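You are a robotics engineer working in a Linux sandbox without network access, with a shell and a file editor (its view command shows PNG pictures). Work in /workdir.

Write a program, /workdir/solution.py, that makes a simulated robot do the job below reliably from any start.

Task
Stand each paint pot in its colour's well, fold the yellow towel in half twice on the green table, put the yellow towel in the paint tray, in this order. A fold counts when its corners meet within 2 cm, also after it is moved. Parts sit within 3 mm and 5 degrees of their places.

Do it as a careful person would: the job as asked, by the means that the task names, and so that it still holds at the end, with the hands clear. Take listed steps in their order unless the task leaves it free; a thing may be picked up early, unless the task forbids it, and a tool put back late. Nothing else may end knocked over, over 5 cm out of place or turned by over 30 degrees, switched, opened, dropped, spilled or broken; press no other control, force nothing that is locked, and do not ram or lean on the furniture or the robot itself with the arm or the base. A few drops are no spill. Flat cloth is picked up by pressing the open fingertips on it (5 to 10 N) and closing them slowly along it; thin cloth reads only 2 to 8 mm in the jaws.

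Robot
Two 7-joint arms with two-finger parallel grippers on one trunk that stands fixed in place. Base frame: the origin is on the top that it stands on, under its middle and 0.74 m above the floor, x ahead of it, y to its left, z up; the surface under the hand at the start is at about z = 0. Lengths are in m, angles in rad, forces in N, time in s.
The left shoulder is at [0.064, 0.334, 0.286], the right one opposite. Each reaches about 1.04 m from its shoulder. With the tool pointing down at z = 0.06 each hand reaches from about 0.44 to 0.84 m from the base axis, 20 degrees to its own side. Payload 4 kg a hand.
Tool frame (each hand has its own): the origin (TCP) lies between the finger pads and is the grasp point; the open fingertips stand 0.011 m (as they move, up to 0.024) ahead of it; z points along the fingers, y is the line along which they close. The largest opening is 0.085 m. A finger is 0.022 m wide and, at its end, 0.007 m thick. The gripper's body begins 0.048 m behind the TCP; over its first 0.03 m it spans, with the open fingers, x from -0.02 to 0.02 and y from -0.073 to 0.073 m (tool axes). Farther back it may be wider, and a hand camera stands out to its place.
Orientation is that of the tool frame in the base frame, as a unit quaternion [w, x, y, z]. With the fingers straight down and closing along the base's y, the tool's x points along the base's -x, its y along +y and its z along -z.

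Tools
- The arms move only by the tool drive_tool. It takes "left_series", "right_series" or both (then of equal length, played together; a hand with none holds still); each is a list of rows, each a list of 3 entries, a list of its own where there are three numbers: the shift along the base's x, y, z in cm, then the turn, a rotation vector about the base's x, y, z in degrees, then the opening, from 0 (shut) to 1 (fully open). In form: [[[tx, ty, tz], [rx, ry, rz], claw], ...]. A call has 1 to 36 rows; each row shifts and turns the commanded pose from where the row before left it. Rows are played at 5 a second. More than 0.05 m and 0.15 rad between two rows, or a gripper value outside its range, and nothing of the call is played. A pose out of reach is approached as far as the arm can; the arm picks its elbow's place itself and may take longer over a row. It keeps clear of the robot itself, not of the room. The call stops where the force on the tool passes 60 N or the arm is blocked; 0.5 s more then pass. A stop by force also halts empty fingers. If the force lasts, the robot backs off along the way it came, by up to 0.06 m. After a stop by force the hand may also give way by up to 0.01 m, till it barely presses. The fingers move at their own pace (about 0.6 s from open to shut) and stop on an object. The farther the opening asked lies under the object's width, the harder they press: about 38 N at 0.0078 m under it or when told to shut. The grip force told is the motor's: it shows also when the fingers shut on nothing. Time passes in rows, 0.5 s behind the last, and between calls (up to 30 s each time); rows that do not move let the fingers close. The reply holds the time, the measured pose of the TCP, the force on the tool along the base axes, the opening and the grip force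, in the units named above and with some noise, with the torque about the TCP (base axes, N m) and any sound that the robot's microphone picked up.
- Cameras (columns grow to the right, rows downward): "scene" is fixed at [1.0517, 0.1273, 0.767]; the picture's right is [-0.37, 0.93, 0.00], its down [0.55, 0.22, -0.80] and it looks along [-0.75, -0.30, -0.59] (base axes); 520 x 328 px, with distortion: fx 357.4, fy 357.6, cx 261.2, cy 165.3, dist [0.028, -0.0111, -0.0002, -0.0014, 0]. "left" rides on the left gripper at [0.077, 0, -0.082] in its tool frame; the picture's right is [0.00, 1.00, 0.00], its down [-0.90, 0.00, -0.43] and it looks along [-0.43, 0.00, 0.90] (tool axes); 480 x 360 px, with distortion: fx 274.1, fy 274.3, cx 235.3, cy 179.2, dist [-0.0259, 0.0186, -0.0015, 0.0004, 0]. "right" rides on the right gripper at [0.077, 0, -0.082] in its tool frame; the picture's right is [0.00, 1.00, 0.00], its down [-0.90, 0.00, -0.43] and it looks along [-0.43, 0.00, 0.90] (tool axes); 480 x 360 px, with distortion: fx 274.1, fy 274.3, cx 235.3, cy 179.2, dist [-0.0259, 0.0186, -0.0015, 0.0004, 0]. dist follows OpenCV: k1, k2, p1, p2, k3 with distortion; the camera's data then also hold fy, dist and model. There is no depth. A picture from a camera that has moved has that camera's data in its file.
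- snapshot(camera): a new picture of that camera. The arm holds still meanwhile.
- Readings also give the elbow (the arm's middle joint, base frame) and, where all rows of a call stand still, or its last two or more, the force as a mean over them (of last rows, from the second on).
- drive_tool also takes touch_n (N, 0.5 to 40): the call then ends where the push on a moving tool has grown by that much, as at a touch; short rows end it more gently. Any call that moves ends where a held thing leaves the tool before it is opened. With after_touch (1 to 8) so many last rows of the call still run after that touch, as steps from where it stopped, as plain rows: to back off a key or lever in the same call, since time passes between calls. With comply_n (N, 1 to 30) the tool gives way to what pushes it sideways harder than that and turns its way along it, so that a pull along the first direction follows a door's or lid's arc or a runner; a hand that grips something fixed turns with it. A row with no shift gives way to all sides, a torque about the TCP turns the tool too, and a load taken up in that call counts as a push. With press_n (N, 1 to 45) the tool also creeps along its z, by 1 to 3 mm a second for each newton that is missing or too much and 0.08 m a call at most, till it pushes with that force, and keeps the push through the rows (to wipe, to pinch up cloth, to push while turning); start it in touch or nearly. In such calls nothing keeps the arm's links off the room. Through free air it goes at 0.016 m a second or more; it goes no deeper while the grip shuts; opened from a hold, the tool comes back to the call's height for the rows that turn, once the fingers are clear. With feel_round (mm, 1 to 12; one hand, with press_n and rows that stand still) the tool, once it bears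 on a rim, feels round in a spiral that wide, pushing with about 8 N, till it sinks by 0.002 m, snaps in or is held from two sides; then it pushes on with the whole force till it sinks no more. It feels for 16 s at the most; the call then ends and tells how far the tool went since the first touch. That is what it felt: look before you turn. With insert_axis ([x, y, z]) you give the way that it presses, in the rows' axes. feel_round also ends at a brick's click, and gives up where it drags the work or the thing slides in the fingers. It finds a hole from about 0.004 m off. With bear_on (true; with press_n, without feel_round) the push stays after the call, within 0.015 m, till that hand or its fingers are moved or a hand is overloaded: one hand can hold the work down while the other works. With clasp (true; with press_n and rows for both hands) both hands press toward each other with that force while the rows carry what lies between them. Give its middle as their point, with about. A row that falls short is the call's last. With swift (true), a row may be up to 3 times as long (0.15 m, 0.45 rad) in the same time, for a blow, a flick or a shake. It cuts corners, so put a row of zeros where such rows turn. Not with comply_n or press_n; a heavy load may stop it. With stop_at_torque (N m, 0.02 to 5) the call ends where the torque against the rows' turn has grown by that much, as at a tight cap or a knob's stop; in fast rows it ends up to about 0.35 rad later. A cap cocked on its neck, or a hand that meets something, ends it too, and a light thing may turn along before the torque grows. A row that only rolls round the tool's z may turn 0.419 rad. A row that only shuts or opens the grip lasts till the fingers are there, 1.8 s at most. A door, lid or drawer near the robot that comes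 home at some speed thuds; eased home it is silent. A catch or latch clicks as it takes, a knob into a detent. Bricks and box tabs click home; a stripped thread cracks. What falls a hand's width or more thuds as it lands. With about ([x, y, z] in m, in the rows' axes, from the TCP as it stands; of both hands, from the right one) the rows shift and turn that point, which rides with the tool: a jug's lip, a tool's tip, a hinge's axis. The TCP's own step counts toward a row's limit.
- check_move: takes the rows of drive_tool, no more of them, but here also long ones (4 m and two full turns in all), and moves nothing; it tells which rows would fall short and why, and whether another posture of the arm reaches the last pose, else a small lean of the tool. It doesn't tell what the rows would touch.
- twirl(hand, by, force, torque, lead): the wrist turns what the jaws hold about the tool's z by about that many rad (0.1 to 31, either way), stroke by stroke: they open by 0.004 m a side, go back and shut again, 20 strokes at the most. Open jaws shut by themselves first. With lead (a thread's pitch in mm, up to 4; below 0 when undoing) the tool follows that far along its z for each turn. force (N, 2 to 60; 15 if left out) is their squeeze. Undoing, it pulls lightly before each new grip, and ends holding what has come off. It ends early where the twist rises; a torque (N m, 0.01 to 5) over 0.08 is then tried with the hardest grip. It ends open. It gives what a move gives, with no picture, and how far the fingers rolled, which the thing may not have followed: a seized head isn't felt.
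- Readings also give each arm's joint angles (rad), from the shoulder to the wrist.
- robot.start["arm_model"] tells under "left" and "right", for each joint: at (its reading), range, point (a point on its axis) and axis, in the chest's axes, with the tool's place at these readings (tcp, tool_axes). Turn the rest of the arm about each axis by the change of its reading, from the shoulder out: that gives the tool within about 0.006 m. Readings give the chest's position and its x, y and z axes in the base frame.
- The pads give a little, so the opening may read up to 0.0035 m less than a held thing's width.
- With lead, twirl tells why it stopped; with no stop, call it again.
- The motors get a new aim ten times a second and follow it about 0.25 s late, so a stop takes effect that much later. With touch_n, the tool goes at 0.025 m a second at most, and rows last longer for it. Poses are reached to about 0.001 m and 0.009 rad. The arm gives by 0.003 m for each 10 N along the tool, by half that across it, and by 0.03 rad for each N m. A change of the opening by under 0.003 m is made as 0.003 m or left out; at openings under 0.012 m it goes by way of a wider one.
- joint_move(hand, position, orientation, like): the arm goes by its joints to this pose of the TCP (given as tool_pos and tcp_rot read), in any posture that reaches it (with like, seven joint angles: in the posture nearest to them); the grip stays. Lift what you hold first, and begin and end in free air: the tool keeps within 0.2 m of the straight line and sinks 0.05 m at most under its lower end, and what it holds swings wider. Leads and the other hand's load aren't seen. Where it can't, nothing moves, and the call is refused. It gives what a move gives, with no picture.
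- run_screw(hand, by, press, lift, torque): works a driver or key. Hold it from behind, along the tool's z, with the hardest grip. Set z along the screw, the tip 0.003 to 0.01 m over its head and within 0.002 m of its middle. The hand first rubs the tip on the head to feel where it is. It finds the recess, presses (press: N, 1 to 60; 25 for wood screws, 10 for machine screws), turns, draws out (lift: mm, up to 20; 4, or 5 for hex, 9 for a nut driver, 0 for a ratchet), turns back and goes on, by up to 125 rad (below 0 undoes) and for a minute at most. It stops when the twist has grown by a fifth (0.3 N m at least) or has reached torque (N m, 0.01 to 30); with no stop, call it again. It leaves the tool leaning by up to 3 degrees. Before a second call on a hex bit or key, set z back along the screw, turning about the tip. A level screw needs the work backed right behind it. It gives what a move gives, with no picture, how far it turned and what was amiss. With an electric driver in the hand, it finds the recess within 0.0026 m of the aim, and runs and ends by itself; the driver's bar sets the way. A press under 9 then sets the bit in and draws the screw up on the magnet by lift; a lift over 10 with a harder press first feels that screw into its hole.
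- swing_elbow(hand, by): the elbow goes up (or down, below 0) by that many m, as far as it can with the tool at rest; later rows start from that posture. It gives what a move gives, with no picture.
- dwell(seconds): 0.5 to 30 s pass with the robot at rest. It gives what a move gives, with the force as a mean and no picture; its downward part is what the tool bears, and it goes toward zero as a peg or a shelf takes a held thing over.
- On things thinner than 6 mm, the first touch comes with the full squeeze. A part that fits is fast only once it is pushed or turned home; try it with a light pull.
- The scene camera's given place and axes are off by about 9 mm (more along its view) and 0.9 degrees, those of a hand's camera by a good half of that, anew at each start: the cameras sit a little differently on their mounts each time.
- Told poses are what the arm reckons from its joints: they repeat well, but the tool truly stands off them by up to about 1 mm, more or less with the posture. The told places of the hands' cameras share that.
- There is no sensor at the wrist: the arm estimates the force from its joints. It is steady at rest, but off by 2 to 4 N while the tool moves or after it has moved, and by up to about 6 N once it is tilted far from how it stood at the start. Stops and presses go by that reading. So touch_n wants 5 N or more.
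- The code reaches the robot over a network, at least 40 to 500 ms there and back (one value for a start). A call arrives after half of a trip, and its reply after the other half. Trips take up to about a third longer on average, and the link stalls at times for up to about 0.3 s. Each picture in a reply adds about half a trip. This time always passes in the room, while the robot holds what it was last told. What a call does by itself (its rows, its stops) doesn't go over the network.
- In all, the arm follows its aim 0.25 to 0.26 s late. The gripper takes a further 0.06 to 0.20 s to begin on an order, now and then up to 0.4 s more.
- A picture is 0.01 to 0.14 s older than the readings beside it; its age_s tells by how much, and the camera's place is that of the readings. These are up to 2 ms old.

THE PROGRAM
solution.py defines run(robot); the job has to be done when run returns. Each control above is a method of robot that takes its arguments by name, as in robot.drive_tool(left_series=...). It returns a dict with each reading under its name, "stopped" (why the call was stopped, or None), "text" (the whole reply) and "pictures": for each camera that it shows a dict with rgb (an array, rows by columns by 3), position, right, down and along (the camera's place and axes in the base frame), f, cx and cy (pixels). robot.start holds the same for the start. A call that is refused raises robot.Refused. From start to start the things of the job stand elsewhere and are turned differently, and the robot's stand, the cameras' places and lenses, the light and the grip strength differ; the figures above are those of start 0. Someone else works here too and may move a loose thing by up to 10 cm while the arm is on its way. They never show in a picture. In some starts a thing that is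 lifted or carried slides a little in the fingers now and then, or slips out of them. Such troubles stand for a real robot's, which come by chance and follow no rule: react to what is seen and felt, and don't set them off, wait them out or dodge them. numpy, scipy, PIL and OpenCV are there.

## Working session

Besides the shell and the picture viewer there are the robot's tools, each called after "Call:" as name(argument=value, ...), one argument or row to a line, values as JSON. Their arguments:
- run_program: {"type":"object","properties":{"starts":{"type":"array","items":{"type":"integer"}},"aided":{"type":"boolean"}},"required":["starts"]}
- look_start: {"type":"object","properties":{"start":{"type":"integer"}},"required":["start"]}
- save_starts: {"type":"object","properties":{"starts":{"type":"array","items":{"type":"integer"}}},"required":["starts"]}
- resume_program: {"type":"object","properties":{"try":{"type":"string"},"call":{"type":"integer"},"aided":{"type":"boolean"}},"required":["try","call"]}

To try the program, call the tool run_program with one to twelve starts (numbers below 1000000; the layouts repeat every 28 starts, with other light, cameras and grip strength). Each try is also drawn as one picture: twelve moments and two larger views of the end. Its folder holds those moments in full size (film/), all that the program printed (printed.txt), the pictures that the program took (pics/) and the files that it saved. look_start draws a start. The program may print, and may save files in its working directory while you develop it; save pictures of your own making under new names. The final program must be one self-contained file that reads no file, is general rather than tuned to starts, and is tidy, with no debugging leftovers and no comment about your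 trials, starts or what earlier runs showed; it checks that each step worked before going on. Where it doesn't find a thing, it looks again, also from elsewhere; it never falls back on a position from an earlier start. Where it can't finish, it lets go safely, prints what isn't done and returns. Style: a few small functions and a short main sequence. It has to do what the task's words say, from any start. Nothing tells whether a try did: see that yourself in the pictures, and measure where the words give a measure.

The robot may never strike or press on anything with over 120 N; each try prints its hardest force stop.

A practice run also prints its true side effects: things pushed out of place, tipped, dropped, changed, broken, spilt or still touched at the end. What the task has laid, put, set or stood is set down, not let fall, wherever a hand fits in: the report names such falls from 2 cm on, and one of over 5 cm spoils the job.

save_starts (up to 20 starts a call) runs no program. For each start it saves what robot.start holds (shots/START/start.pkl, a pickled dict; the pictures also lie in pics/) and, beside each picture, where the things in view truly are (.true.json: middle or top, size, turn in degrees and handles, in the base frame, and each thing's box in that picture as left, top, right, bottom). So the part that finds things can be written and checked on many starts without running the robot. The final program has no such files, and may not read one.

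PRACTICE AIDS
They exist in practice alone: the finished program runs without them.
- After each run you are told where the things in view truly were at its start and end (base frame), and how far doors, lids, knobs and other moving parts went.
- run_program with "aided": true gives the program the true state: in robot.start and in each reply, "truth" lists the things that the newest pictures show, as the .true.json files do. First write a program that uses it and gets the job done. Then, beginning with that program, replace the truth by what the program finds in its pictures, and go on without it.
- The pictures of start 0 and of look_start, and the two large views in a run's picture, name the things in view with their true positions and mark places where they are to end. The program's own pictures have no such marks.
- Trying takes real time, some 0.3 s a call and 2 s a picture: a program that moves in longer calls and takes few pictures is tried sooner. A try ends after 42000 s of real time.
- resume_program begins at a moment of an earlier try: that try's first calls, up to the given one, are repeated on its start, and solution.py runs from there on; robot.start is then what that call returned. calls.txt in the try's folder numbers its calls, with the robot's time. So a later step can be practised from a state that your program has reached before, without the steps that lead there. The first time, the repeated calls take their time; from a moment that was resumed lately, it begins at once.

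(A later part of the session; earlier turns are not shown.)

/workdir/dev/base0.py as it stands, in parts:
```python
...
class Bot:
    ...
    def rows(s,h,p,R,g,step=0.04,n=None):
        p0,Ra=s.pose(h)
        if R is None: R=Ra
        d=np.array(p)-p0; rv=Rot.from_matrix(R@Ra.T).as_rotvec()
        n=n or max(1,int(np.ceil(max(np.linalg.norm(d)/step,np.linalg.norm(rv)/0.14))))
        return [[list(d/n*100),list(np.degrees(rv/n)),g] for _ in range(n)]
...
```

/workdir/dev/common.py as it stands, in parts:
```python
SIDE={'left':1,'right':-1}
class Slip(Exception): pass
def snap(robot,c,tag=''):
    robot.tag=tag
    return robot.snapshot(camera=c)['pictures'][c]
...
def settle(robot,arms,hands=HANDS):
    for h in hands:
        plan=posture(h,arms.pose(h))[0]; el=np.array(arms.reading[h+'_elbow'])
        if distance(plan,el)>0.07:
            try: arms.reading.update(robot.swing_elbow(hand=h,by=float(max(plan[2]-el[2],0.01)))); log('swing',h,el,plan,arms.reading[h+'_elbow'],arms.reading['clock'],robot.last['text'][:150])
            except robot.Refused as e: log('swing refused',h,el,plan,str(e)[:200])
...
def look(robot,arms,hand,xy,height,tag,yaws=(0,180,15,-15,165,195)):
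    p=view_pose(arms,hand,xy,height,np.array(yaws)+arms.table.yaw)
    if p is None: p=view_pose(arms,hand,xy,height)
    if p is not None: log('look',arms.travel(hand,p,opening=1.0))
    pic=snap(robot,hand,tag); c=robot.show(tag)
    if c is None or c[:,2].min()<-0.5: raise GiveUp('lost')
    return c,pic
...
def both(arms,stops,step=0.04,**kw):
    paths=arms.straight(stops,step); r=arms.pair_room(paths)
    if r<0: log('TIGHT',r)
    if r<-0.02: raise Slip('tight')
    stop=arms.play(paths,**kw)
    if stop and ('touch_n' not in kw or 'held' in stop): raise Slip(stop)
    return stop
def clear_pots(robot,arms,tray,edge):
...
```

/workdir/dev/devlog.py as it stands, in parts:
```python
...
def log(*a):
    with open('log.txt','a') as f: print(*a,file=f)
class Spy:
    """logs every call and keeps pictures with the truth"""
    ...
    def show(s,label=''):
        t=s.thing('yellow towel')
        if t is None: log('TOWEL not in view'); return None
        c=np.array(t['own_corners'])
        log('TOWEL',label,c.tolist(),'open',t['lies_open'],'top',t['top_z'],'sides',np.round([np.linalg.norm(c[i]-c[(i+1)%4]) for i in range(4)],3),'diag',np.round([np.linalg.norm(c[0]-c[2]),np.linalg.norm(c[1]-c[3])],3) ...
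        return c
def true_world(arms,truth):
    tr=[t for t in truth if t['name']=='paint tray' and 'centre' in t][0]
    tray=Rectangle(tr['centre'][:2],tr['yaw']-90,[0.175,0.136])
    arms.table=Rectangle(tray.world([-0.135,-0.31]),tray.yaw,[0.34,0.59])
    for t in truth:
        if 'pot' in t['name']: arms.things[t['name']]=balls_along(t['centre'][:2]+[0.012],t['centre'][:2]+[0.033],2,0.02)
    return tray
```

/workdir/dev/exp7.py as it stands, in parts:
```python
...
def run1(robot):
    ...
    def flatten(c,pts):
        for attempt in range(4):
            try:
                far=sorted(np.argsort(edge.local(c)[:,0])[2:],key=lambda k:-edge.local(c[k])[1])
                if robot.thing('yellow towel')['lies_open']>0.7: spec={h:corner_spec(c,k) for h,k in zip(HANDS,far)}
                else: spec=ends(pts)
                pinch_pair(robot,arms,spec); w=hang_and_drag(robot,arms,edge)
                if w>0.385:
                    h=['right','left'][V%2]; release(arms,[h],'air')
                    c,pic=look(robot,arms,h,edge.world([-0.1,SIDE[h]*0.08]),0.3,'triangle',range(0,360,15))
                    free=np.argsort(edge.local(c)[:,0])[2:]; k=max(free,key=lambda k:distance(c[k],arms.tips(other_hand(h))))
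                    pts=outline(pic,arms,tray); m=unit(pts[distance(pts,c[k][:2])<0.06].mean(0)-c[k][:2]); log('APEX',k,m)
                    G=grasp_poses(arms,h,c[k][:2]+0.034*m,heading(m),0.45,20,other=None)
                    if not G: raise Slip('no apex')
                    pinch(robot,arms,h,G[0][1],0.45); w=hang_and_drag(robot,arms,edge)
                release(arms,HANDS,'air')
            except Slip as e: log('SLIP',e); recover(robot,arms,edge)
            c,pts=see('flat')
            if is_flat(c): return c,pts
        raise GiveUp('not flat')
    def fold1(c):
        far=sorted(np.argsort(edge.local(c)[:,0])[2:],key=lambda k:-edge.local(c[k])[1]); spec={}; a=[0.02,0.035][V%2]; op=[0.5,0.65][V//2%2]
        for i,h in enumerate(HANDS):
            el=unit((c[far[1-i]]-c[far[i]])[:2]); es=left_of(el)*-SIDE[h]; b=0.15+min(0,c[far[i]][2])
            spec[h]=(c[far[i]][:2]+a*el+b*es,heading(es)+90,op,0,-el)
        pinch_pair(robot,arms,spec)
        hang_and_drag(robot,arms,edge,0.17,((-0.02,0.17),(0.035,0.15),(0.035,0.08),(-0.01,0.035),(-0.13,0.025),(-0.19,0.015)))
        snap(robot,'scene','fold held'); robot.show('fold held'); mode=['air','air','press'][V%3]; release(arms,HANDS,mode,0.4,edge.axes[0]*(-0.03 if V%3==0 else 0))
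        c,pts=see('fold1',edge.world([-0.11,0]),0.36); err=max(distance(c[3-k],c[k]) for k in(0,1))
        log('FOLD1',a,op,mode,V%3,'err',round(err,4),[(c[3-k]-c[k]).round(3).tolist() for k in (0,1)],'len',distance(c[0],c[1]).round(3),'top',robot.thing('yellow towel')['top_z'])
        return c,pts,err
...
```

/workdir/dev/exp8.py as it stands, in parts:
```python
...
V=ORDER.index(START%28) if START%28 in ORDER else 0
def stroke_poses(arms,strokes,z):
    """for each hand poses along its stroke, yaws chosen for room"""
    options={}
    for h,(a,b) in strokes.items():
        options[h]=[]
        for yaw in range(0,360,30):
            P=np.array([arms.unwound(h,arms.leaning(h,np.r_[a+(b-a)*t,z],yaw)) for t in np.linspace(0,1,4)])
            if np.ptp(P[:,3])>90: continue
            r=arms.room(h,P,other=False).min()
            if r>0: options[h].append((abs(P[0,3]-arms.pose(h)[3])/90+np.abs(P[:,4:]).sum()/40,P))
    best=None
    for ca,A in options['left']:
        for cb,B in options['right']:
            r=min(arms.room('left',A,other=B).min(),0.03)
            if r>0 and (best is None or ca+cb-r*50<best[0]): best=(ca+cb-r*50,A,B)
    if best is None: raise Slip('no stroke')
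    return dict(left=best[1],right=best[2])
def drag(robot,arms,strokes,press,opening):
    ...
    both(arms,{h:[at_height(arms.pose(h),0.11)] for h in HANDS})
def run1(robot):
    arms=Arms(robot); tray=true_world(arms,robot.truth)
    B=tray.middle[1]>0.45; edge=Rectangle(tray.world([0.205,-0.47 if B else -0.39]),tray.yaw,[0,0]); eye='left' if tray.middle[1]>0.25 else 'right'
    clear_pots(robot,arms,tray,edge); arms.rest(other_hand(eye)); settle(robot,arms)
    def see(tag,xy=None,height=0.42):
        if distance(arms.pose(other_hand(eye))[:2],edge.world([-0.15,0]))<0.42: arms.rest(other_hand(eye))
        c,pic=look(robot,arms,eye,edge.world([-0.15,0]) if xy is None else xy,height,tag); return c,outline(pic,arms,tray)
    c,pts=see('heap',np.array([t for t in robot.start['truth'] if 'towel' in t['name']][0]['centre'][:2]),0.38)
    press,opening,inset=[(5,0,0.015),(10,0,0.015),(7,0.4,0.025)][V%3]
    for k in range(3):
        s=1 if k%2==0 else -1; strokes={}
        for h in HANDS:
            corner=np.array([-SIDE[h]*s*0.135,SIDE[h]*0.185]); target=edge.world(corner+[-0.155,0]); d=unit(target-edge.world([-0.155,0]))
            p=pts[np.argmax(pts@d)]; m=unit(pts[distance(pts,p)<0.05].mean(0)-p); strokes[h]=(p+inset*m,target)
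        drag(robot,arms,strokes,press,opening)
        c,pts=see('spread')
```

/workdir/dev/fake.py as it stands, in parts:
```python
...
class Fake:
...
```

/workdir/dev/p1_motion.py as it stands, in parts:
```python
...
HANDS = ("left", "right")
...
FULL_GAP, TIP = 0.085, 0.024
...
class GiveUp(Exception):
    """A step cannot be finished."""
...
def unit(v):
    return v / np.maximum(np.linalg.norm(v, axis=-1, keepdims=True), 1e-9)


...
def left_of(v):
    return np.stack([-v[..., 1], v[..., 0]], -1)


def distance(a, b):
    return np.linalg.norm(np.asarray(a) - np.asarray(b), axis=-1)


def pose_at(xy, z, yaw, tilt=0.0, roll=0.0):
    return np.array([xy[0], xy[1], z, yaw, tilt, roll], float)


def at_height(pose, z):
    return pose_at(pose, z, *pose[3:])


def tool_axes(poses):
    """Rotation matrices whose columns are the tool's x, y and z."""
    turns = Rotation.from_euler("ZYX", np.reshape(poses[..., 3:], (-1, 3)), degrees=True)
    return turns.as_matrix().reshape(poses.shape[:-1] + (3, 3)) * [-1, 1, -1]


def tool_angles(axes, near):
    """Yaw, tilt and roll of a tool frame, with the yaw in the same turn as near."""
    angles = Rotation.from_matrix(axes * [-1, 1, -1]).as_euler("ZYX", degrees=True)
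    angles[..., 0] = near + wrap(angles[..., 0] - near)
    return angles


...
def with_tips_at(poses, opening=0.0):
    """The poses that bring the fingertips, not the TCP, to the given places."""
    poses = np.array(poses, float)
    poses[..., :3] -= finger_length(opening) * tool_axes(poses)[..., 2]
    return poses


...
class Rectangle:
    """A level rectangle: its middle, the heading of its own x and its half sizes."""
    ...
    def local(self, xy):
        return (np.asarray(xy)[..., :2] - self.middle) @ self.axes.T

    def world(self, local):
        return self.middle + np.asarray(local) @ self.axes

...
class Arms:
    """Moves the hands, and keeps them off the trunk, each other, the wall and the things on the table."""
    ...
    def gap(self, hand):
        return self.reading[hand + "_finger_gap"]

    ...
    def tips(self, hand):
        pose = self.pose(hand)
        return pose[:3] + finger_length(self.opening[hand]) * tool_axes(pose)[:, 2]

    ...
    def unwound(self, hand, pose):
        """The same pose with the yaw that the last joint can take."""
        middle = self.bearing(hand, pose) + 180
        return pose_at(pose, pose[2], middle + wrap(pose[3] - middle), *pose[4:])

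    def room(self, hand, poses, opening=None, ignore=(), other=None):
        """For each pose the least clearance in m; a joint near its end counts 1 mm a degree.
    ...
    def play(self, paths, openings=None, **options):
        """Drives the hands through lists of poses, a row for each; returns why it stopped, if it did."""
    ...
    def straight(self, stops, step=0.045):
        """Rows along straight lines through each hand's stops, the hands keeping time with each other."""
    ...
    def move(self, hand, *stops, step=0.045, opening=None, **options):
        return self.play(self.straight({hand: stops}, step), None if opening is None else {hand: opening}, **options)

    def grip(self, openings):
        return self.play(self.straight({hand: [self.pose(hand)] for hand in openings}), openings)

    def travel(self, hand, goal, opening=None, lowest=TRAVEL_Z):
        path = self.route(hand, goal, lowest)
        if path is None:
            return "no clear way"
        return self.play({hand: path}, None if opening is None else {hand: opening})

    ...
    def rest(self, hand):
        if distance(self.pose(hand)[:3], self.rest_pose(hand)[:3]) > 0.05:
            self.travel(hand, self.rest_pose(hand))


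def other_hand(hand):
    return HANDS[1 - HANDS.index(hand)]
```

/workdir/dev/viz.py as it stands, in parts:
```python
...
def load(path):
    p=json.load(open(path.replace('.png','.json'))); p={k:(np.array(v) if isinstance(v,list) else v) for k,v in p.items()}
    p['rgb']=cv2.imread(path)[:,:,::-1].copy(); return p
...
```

View /workdir/viz/a.png

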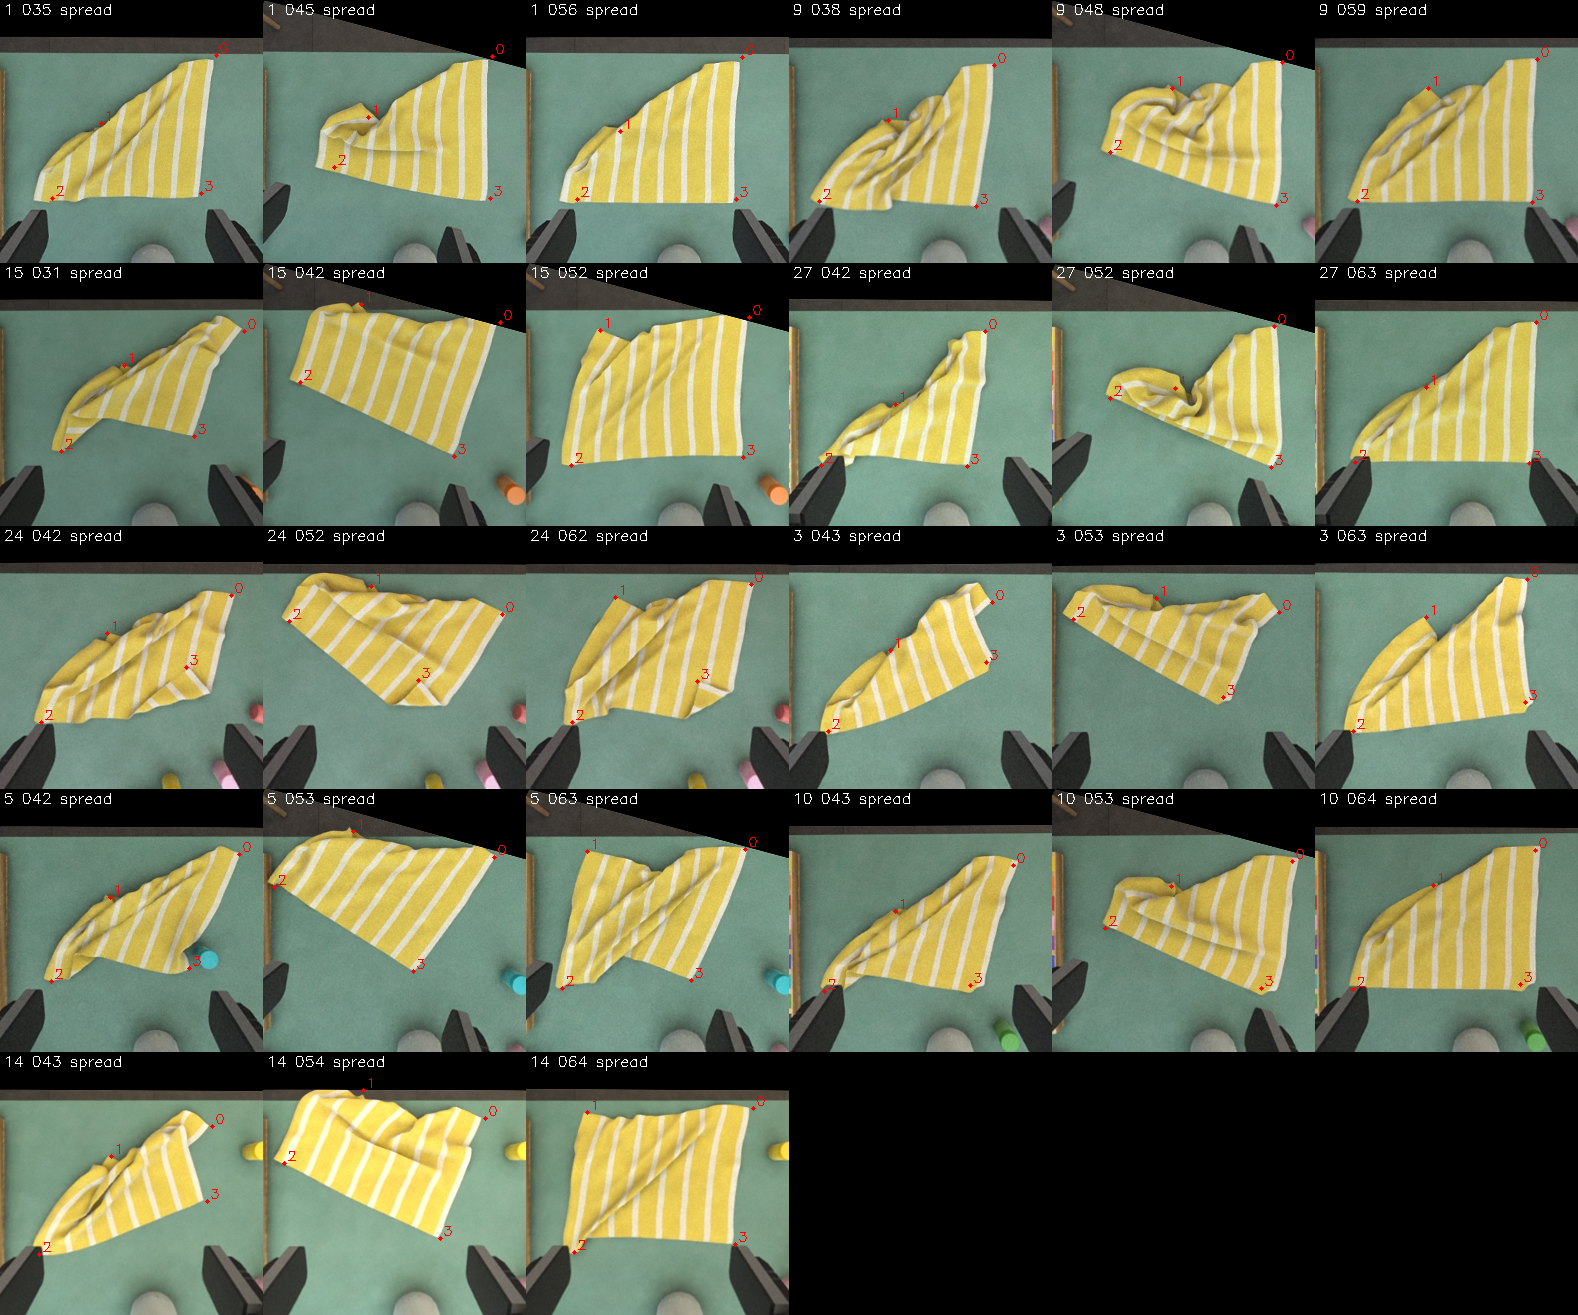

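```bash
cd /workdir
python3 - <<'E'
s=open('/workdir/dev/exp8.py').read()
open('/workdir/dev/common2.py','w').write('\n'+s[s.index('def stroke_poses'):s.index('def run1')])
E
cat > dev/exp9.py <<'E'

ORDER=[1,9,15,27,24,3,5,10,14,22,25,8]
V=ORDER.index(START%28) if START%28 in ORDER else 0
def edge_pose(edge,hand,u,v,z,lean,tilt,opening=0.0):
    """fingertips' middle at (u,v,z), closing across the table's edge, wrist leaning outward"""
    yaw=edge.yaw+(270 if hand=='left' else 90)
    axes=Rotation.from_rotvec(np.r_[edge.axes[1],0]*lean,degrees=True).as_matrix()@tool_axes(pose_at([0,0],0,yaw,tilt))
    return with_tips_at(np.r_[edge.world([u,v]),z,tool_angles(axes,yaw)],opening)
def best_tilt(arms,edge,hand,spots):
    tilts=sorted(range(-40,41,4),key=abs)
    rooms=[arms.room(hand,np.array([edge_pose(edge,hand,u,v,z,lean,t) for u,v,z,lean in spots]),other=False).min() for t in tilts]
    return tilts[int(np.argmax(np.minimum(rooms,0.006)))]
def scoop(robot,arms,edge,at,lean,thick=0.001,wide=0.85):
    """at: hand -> (v, overhang)"""
    s,c=np.sin(np.radians(lean)),np.cos(np.radians(lean)); rows={}; ops=np.r_[np.linspace(wide,0,9),0,0]
    for h,(v,over) in at.items():
        tilt=best_tilt(arms,edge,h,[(0.02,v,0.0,lean),(0.02,v,0.08,lean)]); z=thick+0.002+0.011*abs(np.sin(np.radians(tilt)))*c
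        pose=lambda outer,o,lift=0:edge_pose(edge,h,outer-o*FULL_GAP/2*c,v,z+lift-o*FULL_GAP/2*s,lean,tilt,o)
        rows[h]=np.array([pose(0.003+0.007*o/wide,o) for o in ops]); clear=over+0.008
        stop=arms.travel(h,pose(clear,wide,0.06),opening=wide,lowest=0.1); log('SCOOP',h,'lean',lean,'tilt',tilt,'over',over,stop)
        if stop: raise Slip(stop)
        arms.move(h,pose(clear,wide),step=0.025); snap(robot,h,'before scoop')
    arms.play(arms.straight({h:[r[0]] for h,r in rows.items()},0.012))
    arms.play({h:np.array([arms.unwound(h,p) for p in r]) for h,r in rows.items()},{h:ops for h in rows})
    for h in at: log('GAP',h,arms.gap(h)); snap(robot,h,'scooped')
def run1(robot):
    arms=Arms(robot); tray=true_world(arms,robot.truth)
    B=tray.middle[1]>0.45; edge=Rectangle(tray.world([0.205,-0.47 if B else -0.39]),tray.yaw,[0,0]); eye='left' if tray.middle[1]>0.25 else 'right'
    clear_pots(robot,arms,tray,edge); arms.rest(other_hand(eye)); settle(robot,arms)
    def see(tag,xy=None,height=0.42):
        if distance(arms.pose(other_hand(eye))[:2],edge.world([-0.15,0]))<0.42: arms.rest(other_hand(eye))
        c,pic=look(robot,arms,eye,edge.world([-0.13,0]) if xy is None else xy,height,tag); return c,outline(pic,arms,tray)
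    def L(c): return np.c_[edge.local(c),c[:,2]]
    def far_pair(c): return dict(zip(HANDS,sorted(np.argsort(L(c)[:,0]-L(c)[:,2])[2:],key=lambda k:-L(c)[k,1])))
    def inset(pts,score,by=0.025):
        p=pts[np.argmax(score)]; return p+by*unit(pts[distance(pts,p)<0.05].mean(0)-p)
    def out(pts):
        l=edge.local(pts); ref=l[:,0].max()-0.11; P={h:inset(pts,SIDE[h]*l[:,1]-0.3*abs(l[:,0]-ref)) for h in HANDS}
        half=0.2 if len(pts)*4e-6<0.055 else distance(*P.values())/2+0.008
        drag(robot,arms,{h:(P[h],edge.world([-0.03,SIDE[h]*half])) for h in HANDS},7,0.4)
    def back(pts):
        l=edge.local(pts); P={h:inset(pts,l@[-0.6,SIDE[h]*0.8],0.03) for h in HANDS}
        drag(robot,arms,{h:(P[h],edge.world([-0.265,SIDE[h]*0.18])) for h in HANDS},7,0.4)
    c,pts=see('heap',np.array([t for t in robot.start['truth'] if 'towel' in t['name']][0]['centre'][:2]),0.38)
    for k in range(2):
        out(pts); c,pts=see('out'); back(pts); c,pts=see('back'); f=far_pair(c)
        if abs(distance(c[f['left']],c[f['right']])-0.39)<0.02: break
    else: raise GiveUp('not flat')
    over,lean=[0.022,0.032][V%2],[25,38][V//2%2]
    strokes={}
    for h,k in f.items():
        along=unit((c[f[other_hand(h)]]-c[k])[:2]); inward=left_of(along)*-SIDE[h]
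        strokes[h]=(c[k,:2]+0.03*along+0.065*inward,edge.world([over-0.065,SIDE[h]*0.171]))
    drag(robot,arms,strokes,7,0.4); c,pts=see('placed'); l=L(c)
    scoop(robot,arms,edge,{h:(l[k,1]-SIDE[h]*0.013,l[k,0]) for h,k in f.items()},lean)
    vs={h:edge.local(arms.tips(h))[1] for h in HANDS}
    def go(*way,step=0.04,shift={'left':(0,0),'right':(0,0)}):
        stops={}
        for h in HANDS:
            stops[h]=[]
            for u,z,lean in way:
                spot=(u+shift[h][0],vs[h]+shift[h][1],z,lean); stops[h].append(edge_pose(edge,h,*spot,best_tilt(arms,edge,h,[spot])))
        return both(arms,stops,step)
    go((0.0,0.05,lean/2),(-0.03,0.2,0),(0.0,0.3,0),(0.05,0.27,0)); snap(robot,'scene','hang'); robot.show('hang')
    go((0.05,0.11,0),(-0.01,0.04,0),(-0.13,0.03,0),(-0.25,0.015,0)); snap(robot,'scene','laid'); c=robot.show('laid')
    go((-0.125,0.125,0),(-0.07,0.075,0),step=0.025)
    for h in HANDS: snap(robot,h,'folding')
    c=robot.show('folding'); l=L(c); shift={}
    for h,k in f.items():
        depth=c[k,2]-arms.tips(h)[2]; side=l[k,1]-edge.local(arms.tips(h))[1]; t=l[3-k] if distance(c[k],c[3-k])<0.2 else l[k^1]
        log('HELD',h,'depth',depth,'side',side,'target',t); shift[h]=(np.hypot(t[0],t[2])*np.sign(t[0])-depth-0.003,t[1]-side-vs[h])
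    go((0.0,0.008,0),step=0.02,shift=shift)
    for h in HANDS: snap(robot,h,'fold held')
    robot.show('fold held'); arms.grip({h:0.8 for h in HANDS}); both(arms,{h:[at_height(arms.pose(h),0.12)] for h in HANDS})
    def errors(c): return [(c[3-k]-c[k]).round(3).tolist() for k in (0,1)]
    c,pts=see('fold1',edge.world([-0.06,0]),0.36); log('FOLD1',over,lean,errors(c))
    l=L(c); pairs={h:[k,3-k] for h,k in f.items()}
    if V%3==0:
        drag(robot,arms,{h:(edge.world([-0.09,SIDE[h]*0.16]),edge.world([-0.14,SIDE[h]*0.16+0.03])) for h in HANDS},[7,14][V%2],0.4); c,pts=see('shear',edge.world([-0.09,0]),0.36); log('SHEAR',errors(c))
    else:
        scoop(robot,arms,edge,{h:(l[p,1].mean()-SIDE[h]*0.015,l[p,0].max()) for h,p in pairs.items()},lean,0.002)
        vs={h:edge.local(arms.tips(h))[1] for h in HANDS}
        go((0.0,0.05,lean/2),(-0.05,0.17,0),(-0.2,0.17,0)); snap(robot,'scene','curtain'); robot.show('curtain')
        go((-0.17,0.11,0),(-0.06,0.02,0),(0.0,0.008,0),step=0.025); arms.grip({h:0.8 for h in HANDS}); both(arms,{h:[at_height(arms.pose(h),0.12)] for h in HANDS})
        c,pts=see('relaid',edge.world([-0.06,0]),0.36); log('RELAID',errors(c))
E
cat > dev/fake9.py <<'E'
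import sys; sys.path.insert(0,'/workdir/dev')
from fake import *
import cv2
class F(Fake):
    def swing_elbow(s,**k): return dict(s.r,text='')
    def drive_tool(s,**kw): return dict(Fake.drive_tool(s,**kw),stopped=None)
    def snapshot(s,camera):
        t=[t for t in s.truth if t['name']=='yellow towel'][0]; tag=s.m._tag(); E=s.edge
        W=lambda L:[list(E.world(p))+[p[2] if len(p)>2 else 0] if len(p)==2 else list(E.world(p[:2]))+[p[2]] for p in L]
        if tag=='heap': s.poly=t['corners']
        if tag=='out': s.poly=t['own_corners']=W([[-0.01,-0.22],[0,0.1],[-0.01,0.22],[-0.27,-0.05]])
        if tag in('back','placed'): s.poly=t['own_corners']=W([[0.02,-0.2],[0.02,0.2],[-0.28,0.2],[-0.28,-0.2]])
        if tag=='folding': t['own_corners']=W([[-0.07,-0.2,0.095],[-0.07,0.2,0.095],[0.025,0.2],[0.025,-0.2]])
        if tag=='fold1': t['own_corners']=W([[0.025,-0.2],[0.025,0.2],[0.025,0.2],[0.025,-0.2]]); s.poly=W([[0.025,-0.2],[0.025,0.2],[-0.125,0.2],[-0.125,-0.2]])
        return dict(stopped=None,pictures=s.start['pictures'],truth=s.truth)
for n in sys.argv[1:]:
    d=f'/tmp/fake_start{n}'; os.system(f'rm -rf {d}; mkdir -p {d}'); os.chdir(d)
    spec=importlib.util.spec_from_file_location('sol','/workdir/solution.py');mod=importlib.util.module_from_spec(spec);spec.loader.exec_module(mod)
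    f=F(int(n)%28,mod); spy=mod.Spy(f); mod._tag=lambda:spy.tag
    tray=mod.true_world(mod.Arms(f),f.truth); f.edge=mod.Rectangle(tray.world([0.205,-0.47 if tray.middle[1]>0.45 else -0.39]),tray.yaw,[0,0])
    def outline(pic,arms,tray):
        g=np.mgrid[-0.3:1:0.002,-0.8:0.8:0.002].reshape(2,-1).T; P=cv2.convexHull(np.float32(f.poly)[:,:2].copy())[:,0]
        cr=np.array([(b-a)[0]*(g-a)[:,1]-(b-a)[1]*(g-a)[:,0] for a,b in zip(P,np.roll(P,1,0))]); return g[(cr>=0).all(0)|(cr<=0).all(0)]
    mod.outline=outline
    try: mod.run1(spy)
    except (mod.GiveUp,mod.Slip) as e: print('giveup',e)
    print(n,'clock',f.r['clock'],flush=True); os.system('grep -E "TIGHT|SLIP|no clear|SCOOP" log.txt')
E
cat dev/p1_motion.py dev/devlog.py dev/common.py dev/common2.py dev/exp9.py > solution.py; time python3 dev/fake9.py 1 15 27 24 8; python3 - <<'E'
import json
for s in (1,24,6,11):
    print([t for t in json.load(open(f'/workdir/shots/{s}/pics/000_scene.true.json'))['things'] if 'table' in t['name']])
E
```

```text
1 clock 174.5999999999999
SCOOP left lean 25 tilt -8 over 0.019999999999999962 None
SCOOP right lean 25 tilt 0 over 0.019999999999999962 None
15 clock 176.09999999999988
SCOOP left lean 38 tilt -20 over 0.019999999999999962 None
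SCOOP right lean 38 tilt 0 over 0.019999999999999962 None
SCOOP left lean 38 tilt -20 over 0.024999999999999967 None
SCOOP right lean 38 tilt 0 over 0.024999999999999967 None
27 clock 183.79999999999993
SCOOP left lean 38 tilt -20 over 0.019999999999999962 None
SCOOP right lean 38 tilt 0 over 0.019999999999999962 None
24 clock 170.59999999999985
SCOOP left lean 25 tilt 0 over 0.019999999999999962 None
SCOOP right lean 25 tilt 0 over 0.019999999999999962 None
SCOOP left lean 25 tilt 0 over 0.024999999999999967 None
SCOOP right lean 25 tilt 0 over 0.024999999999999967 None
8 clock 172.79999999999984
SCOOP left lean 38 tilt 0 over 0.019999999999999962 None
SCOOP right lean 38 tilt 0 over 0.019999999999999962 None
SCOOP left lean 38 tilt 0 over 0.024999999999999967 None
SCOOP right lean 38 tilt 0 over 0.024999999999999967 None
[]
[{'name': 'green table', 'top': [0.151, 0.2, 0.0], 'size': [1.18, 0.68], 'yaw': -90.0}]
[{'name': 'green table', 'top': [0.248, 0.176, 0.0], 'size': [1.18, 0.68], 'yaw': -135.0}]
[{'name': 'green table', 'top': [0.151, -0.15, 0.0], 'size': [1.18, 0.68], 'yaw': -90.0}]
real	0m8.973s
user	0m8.512s
sys	0m0.402s
```

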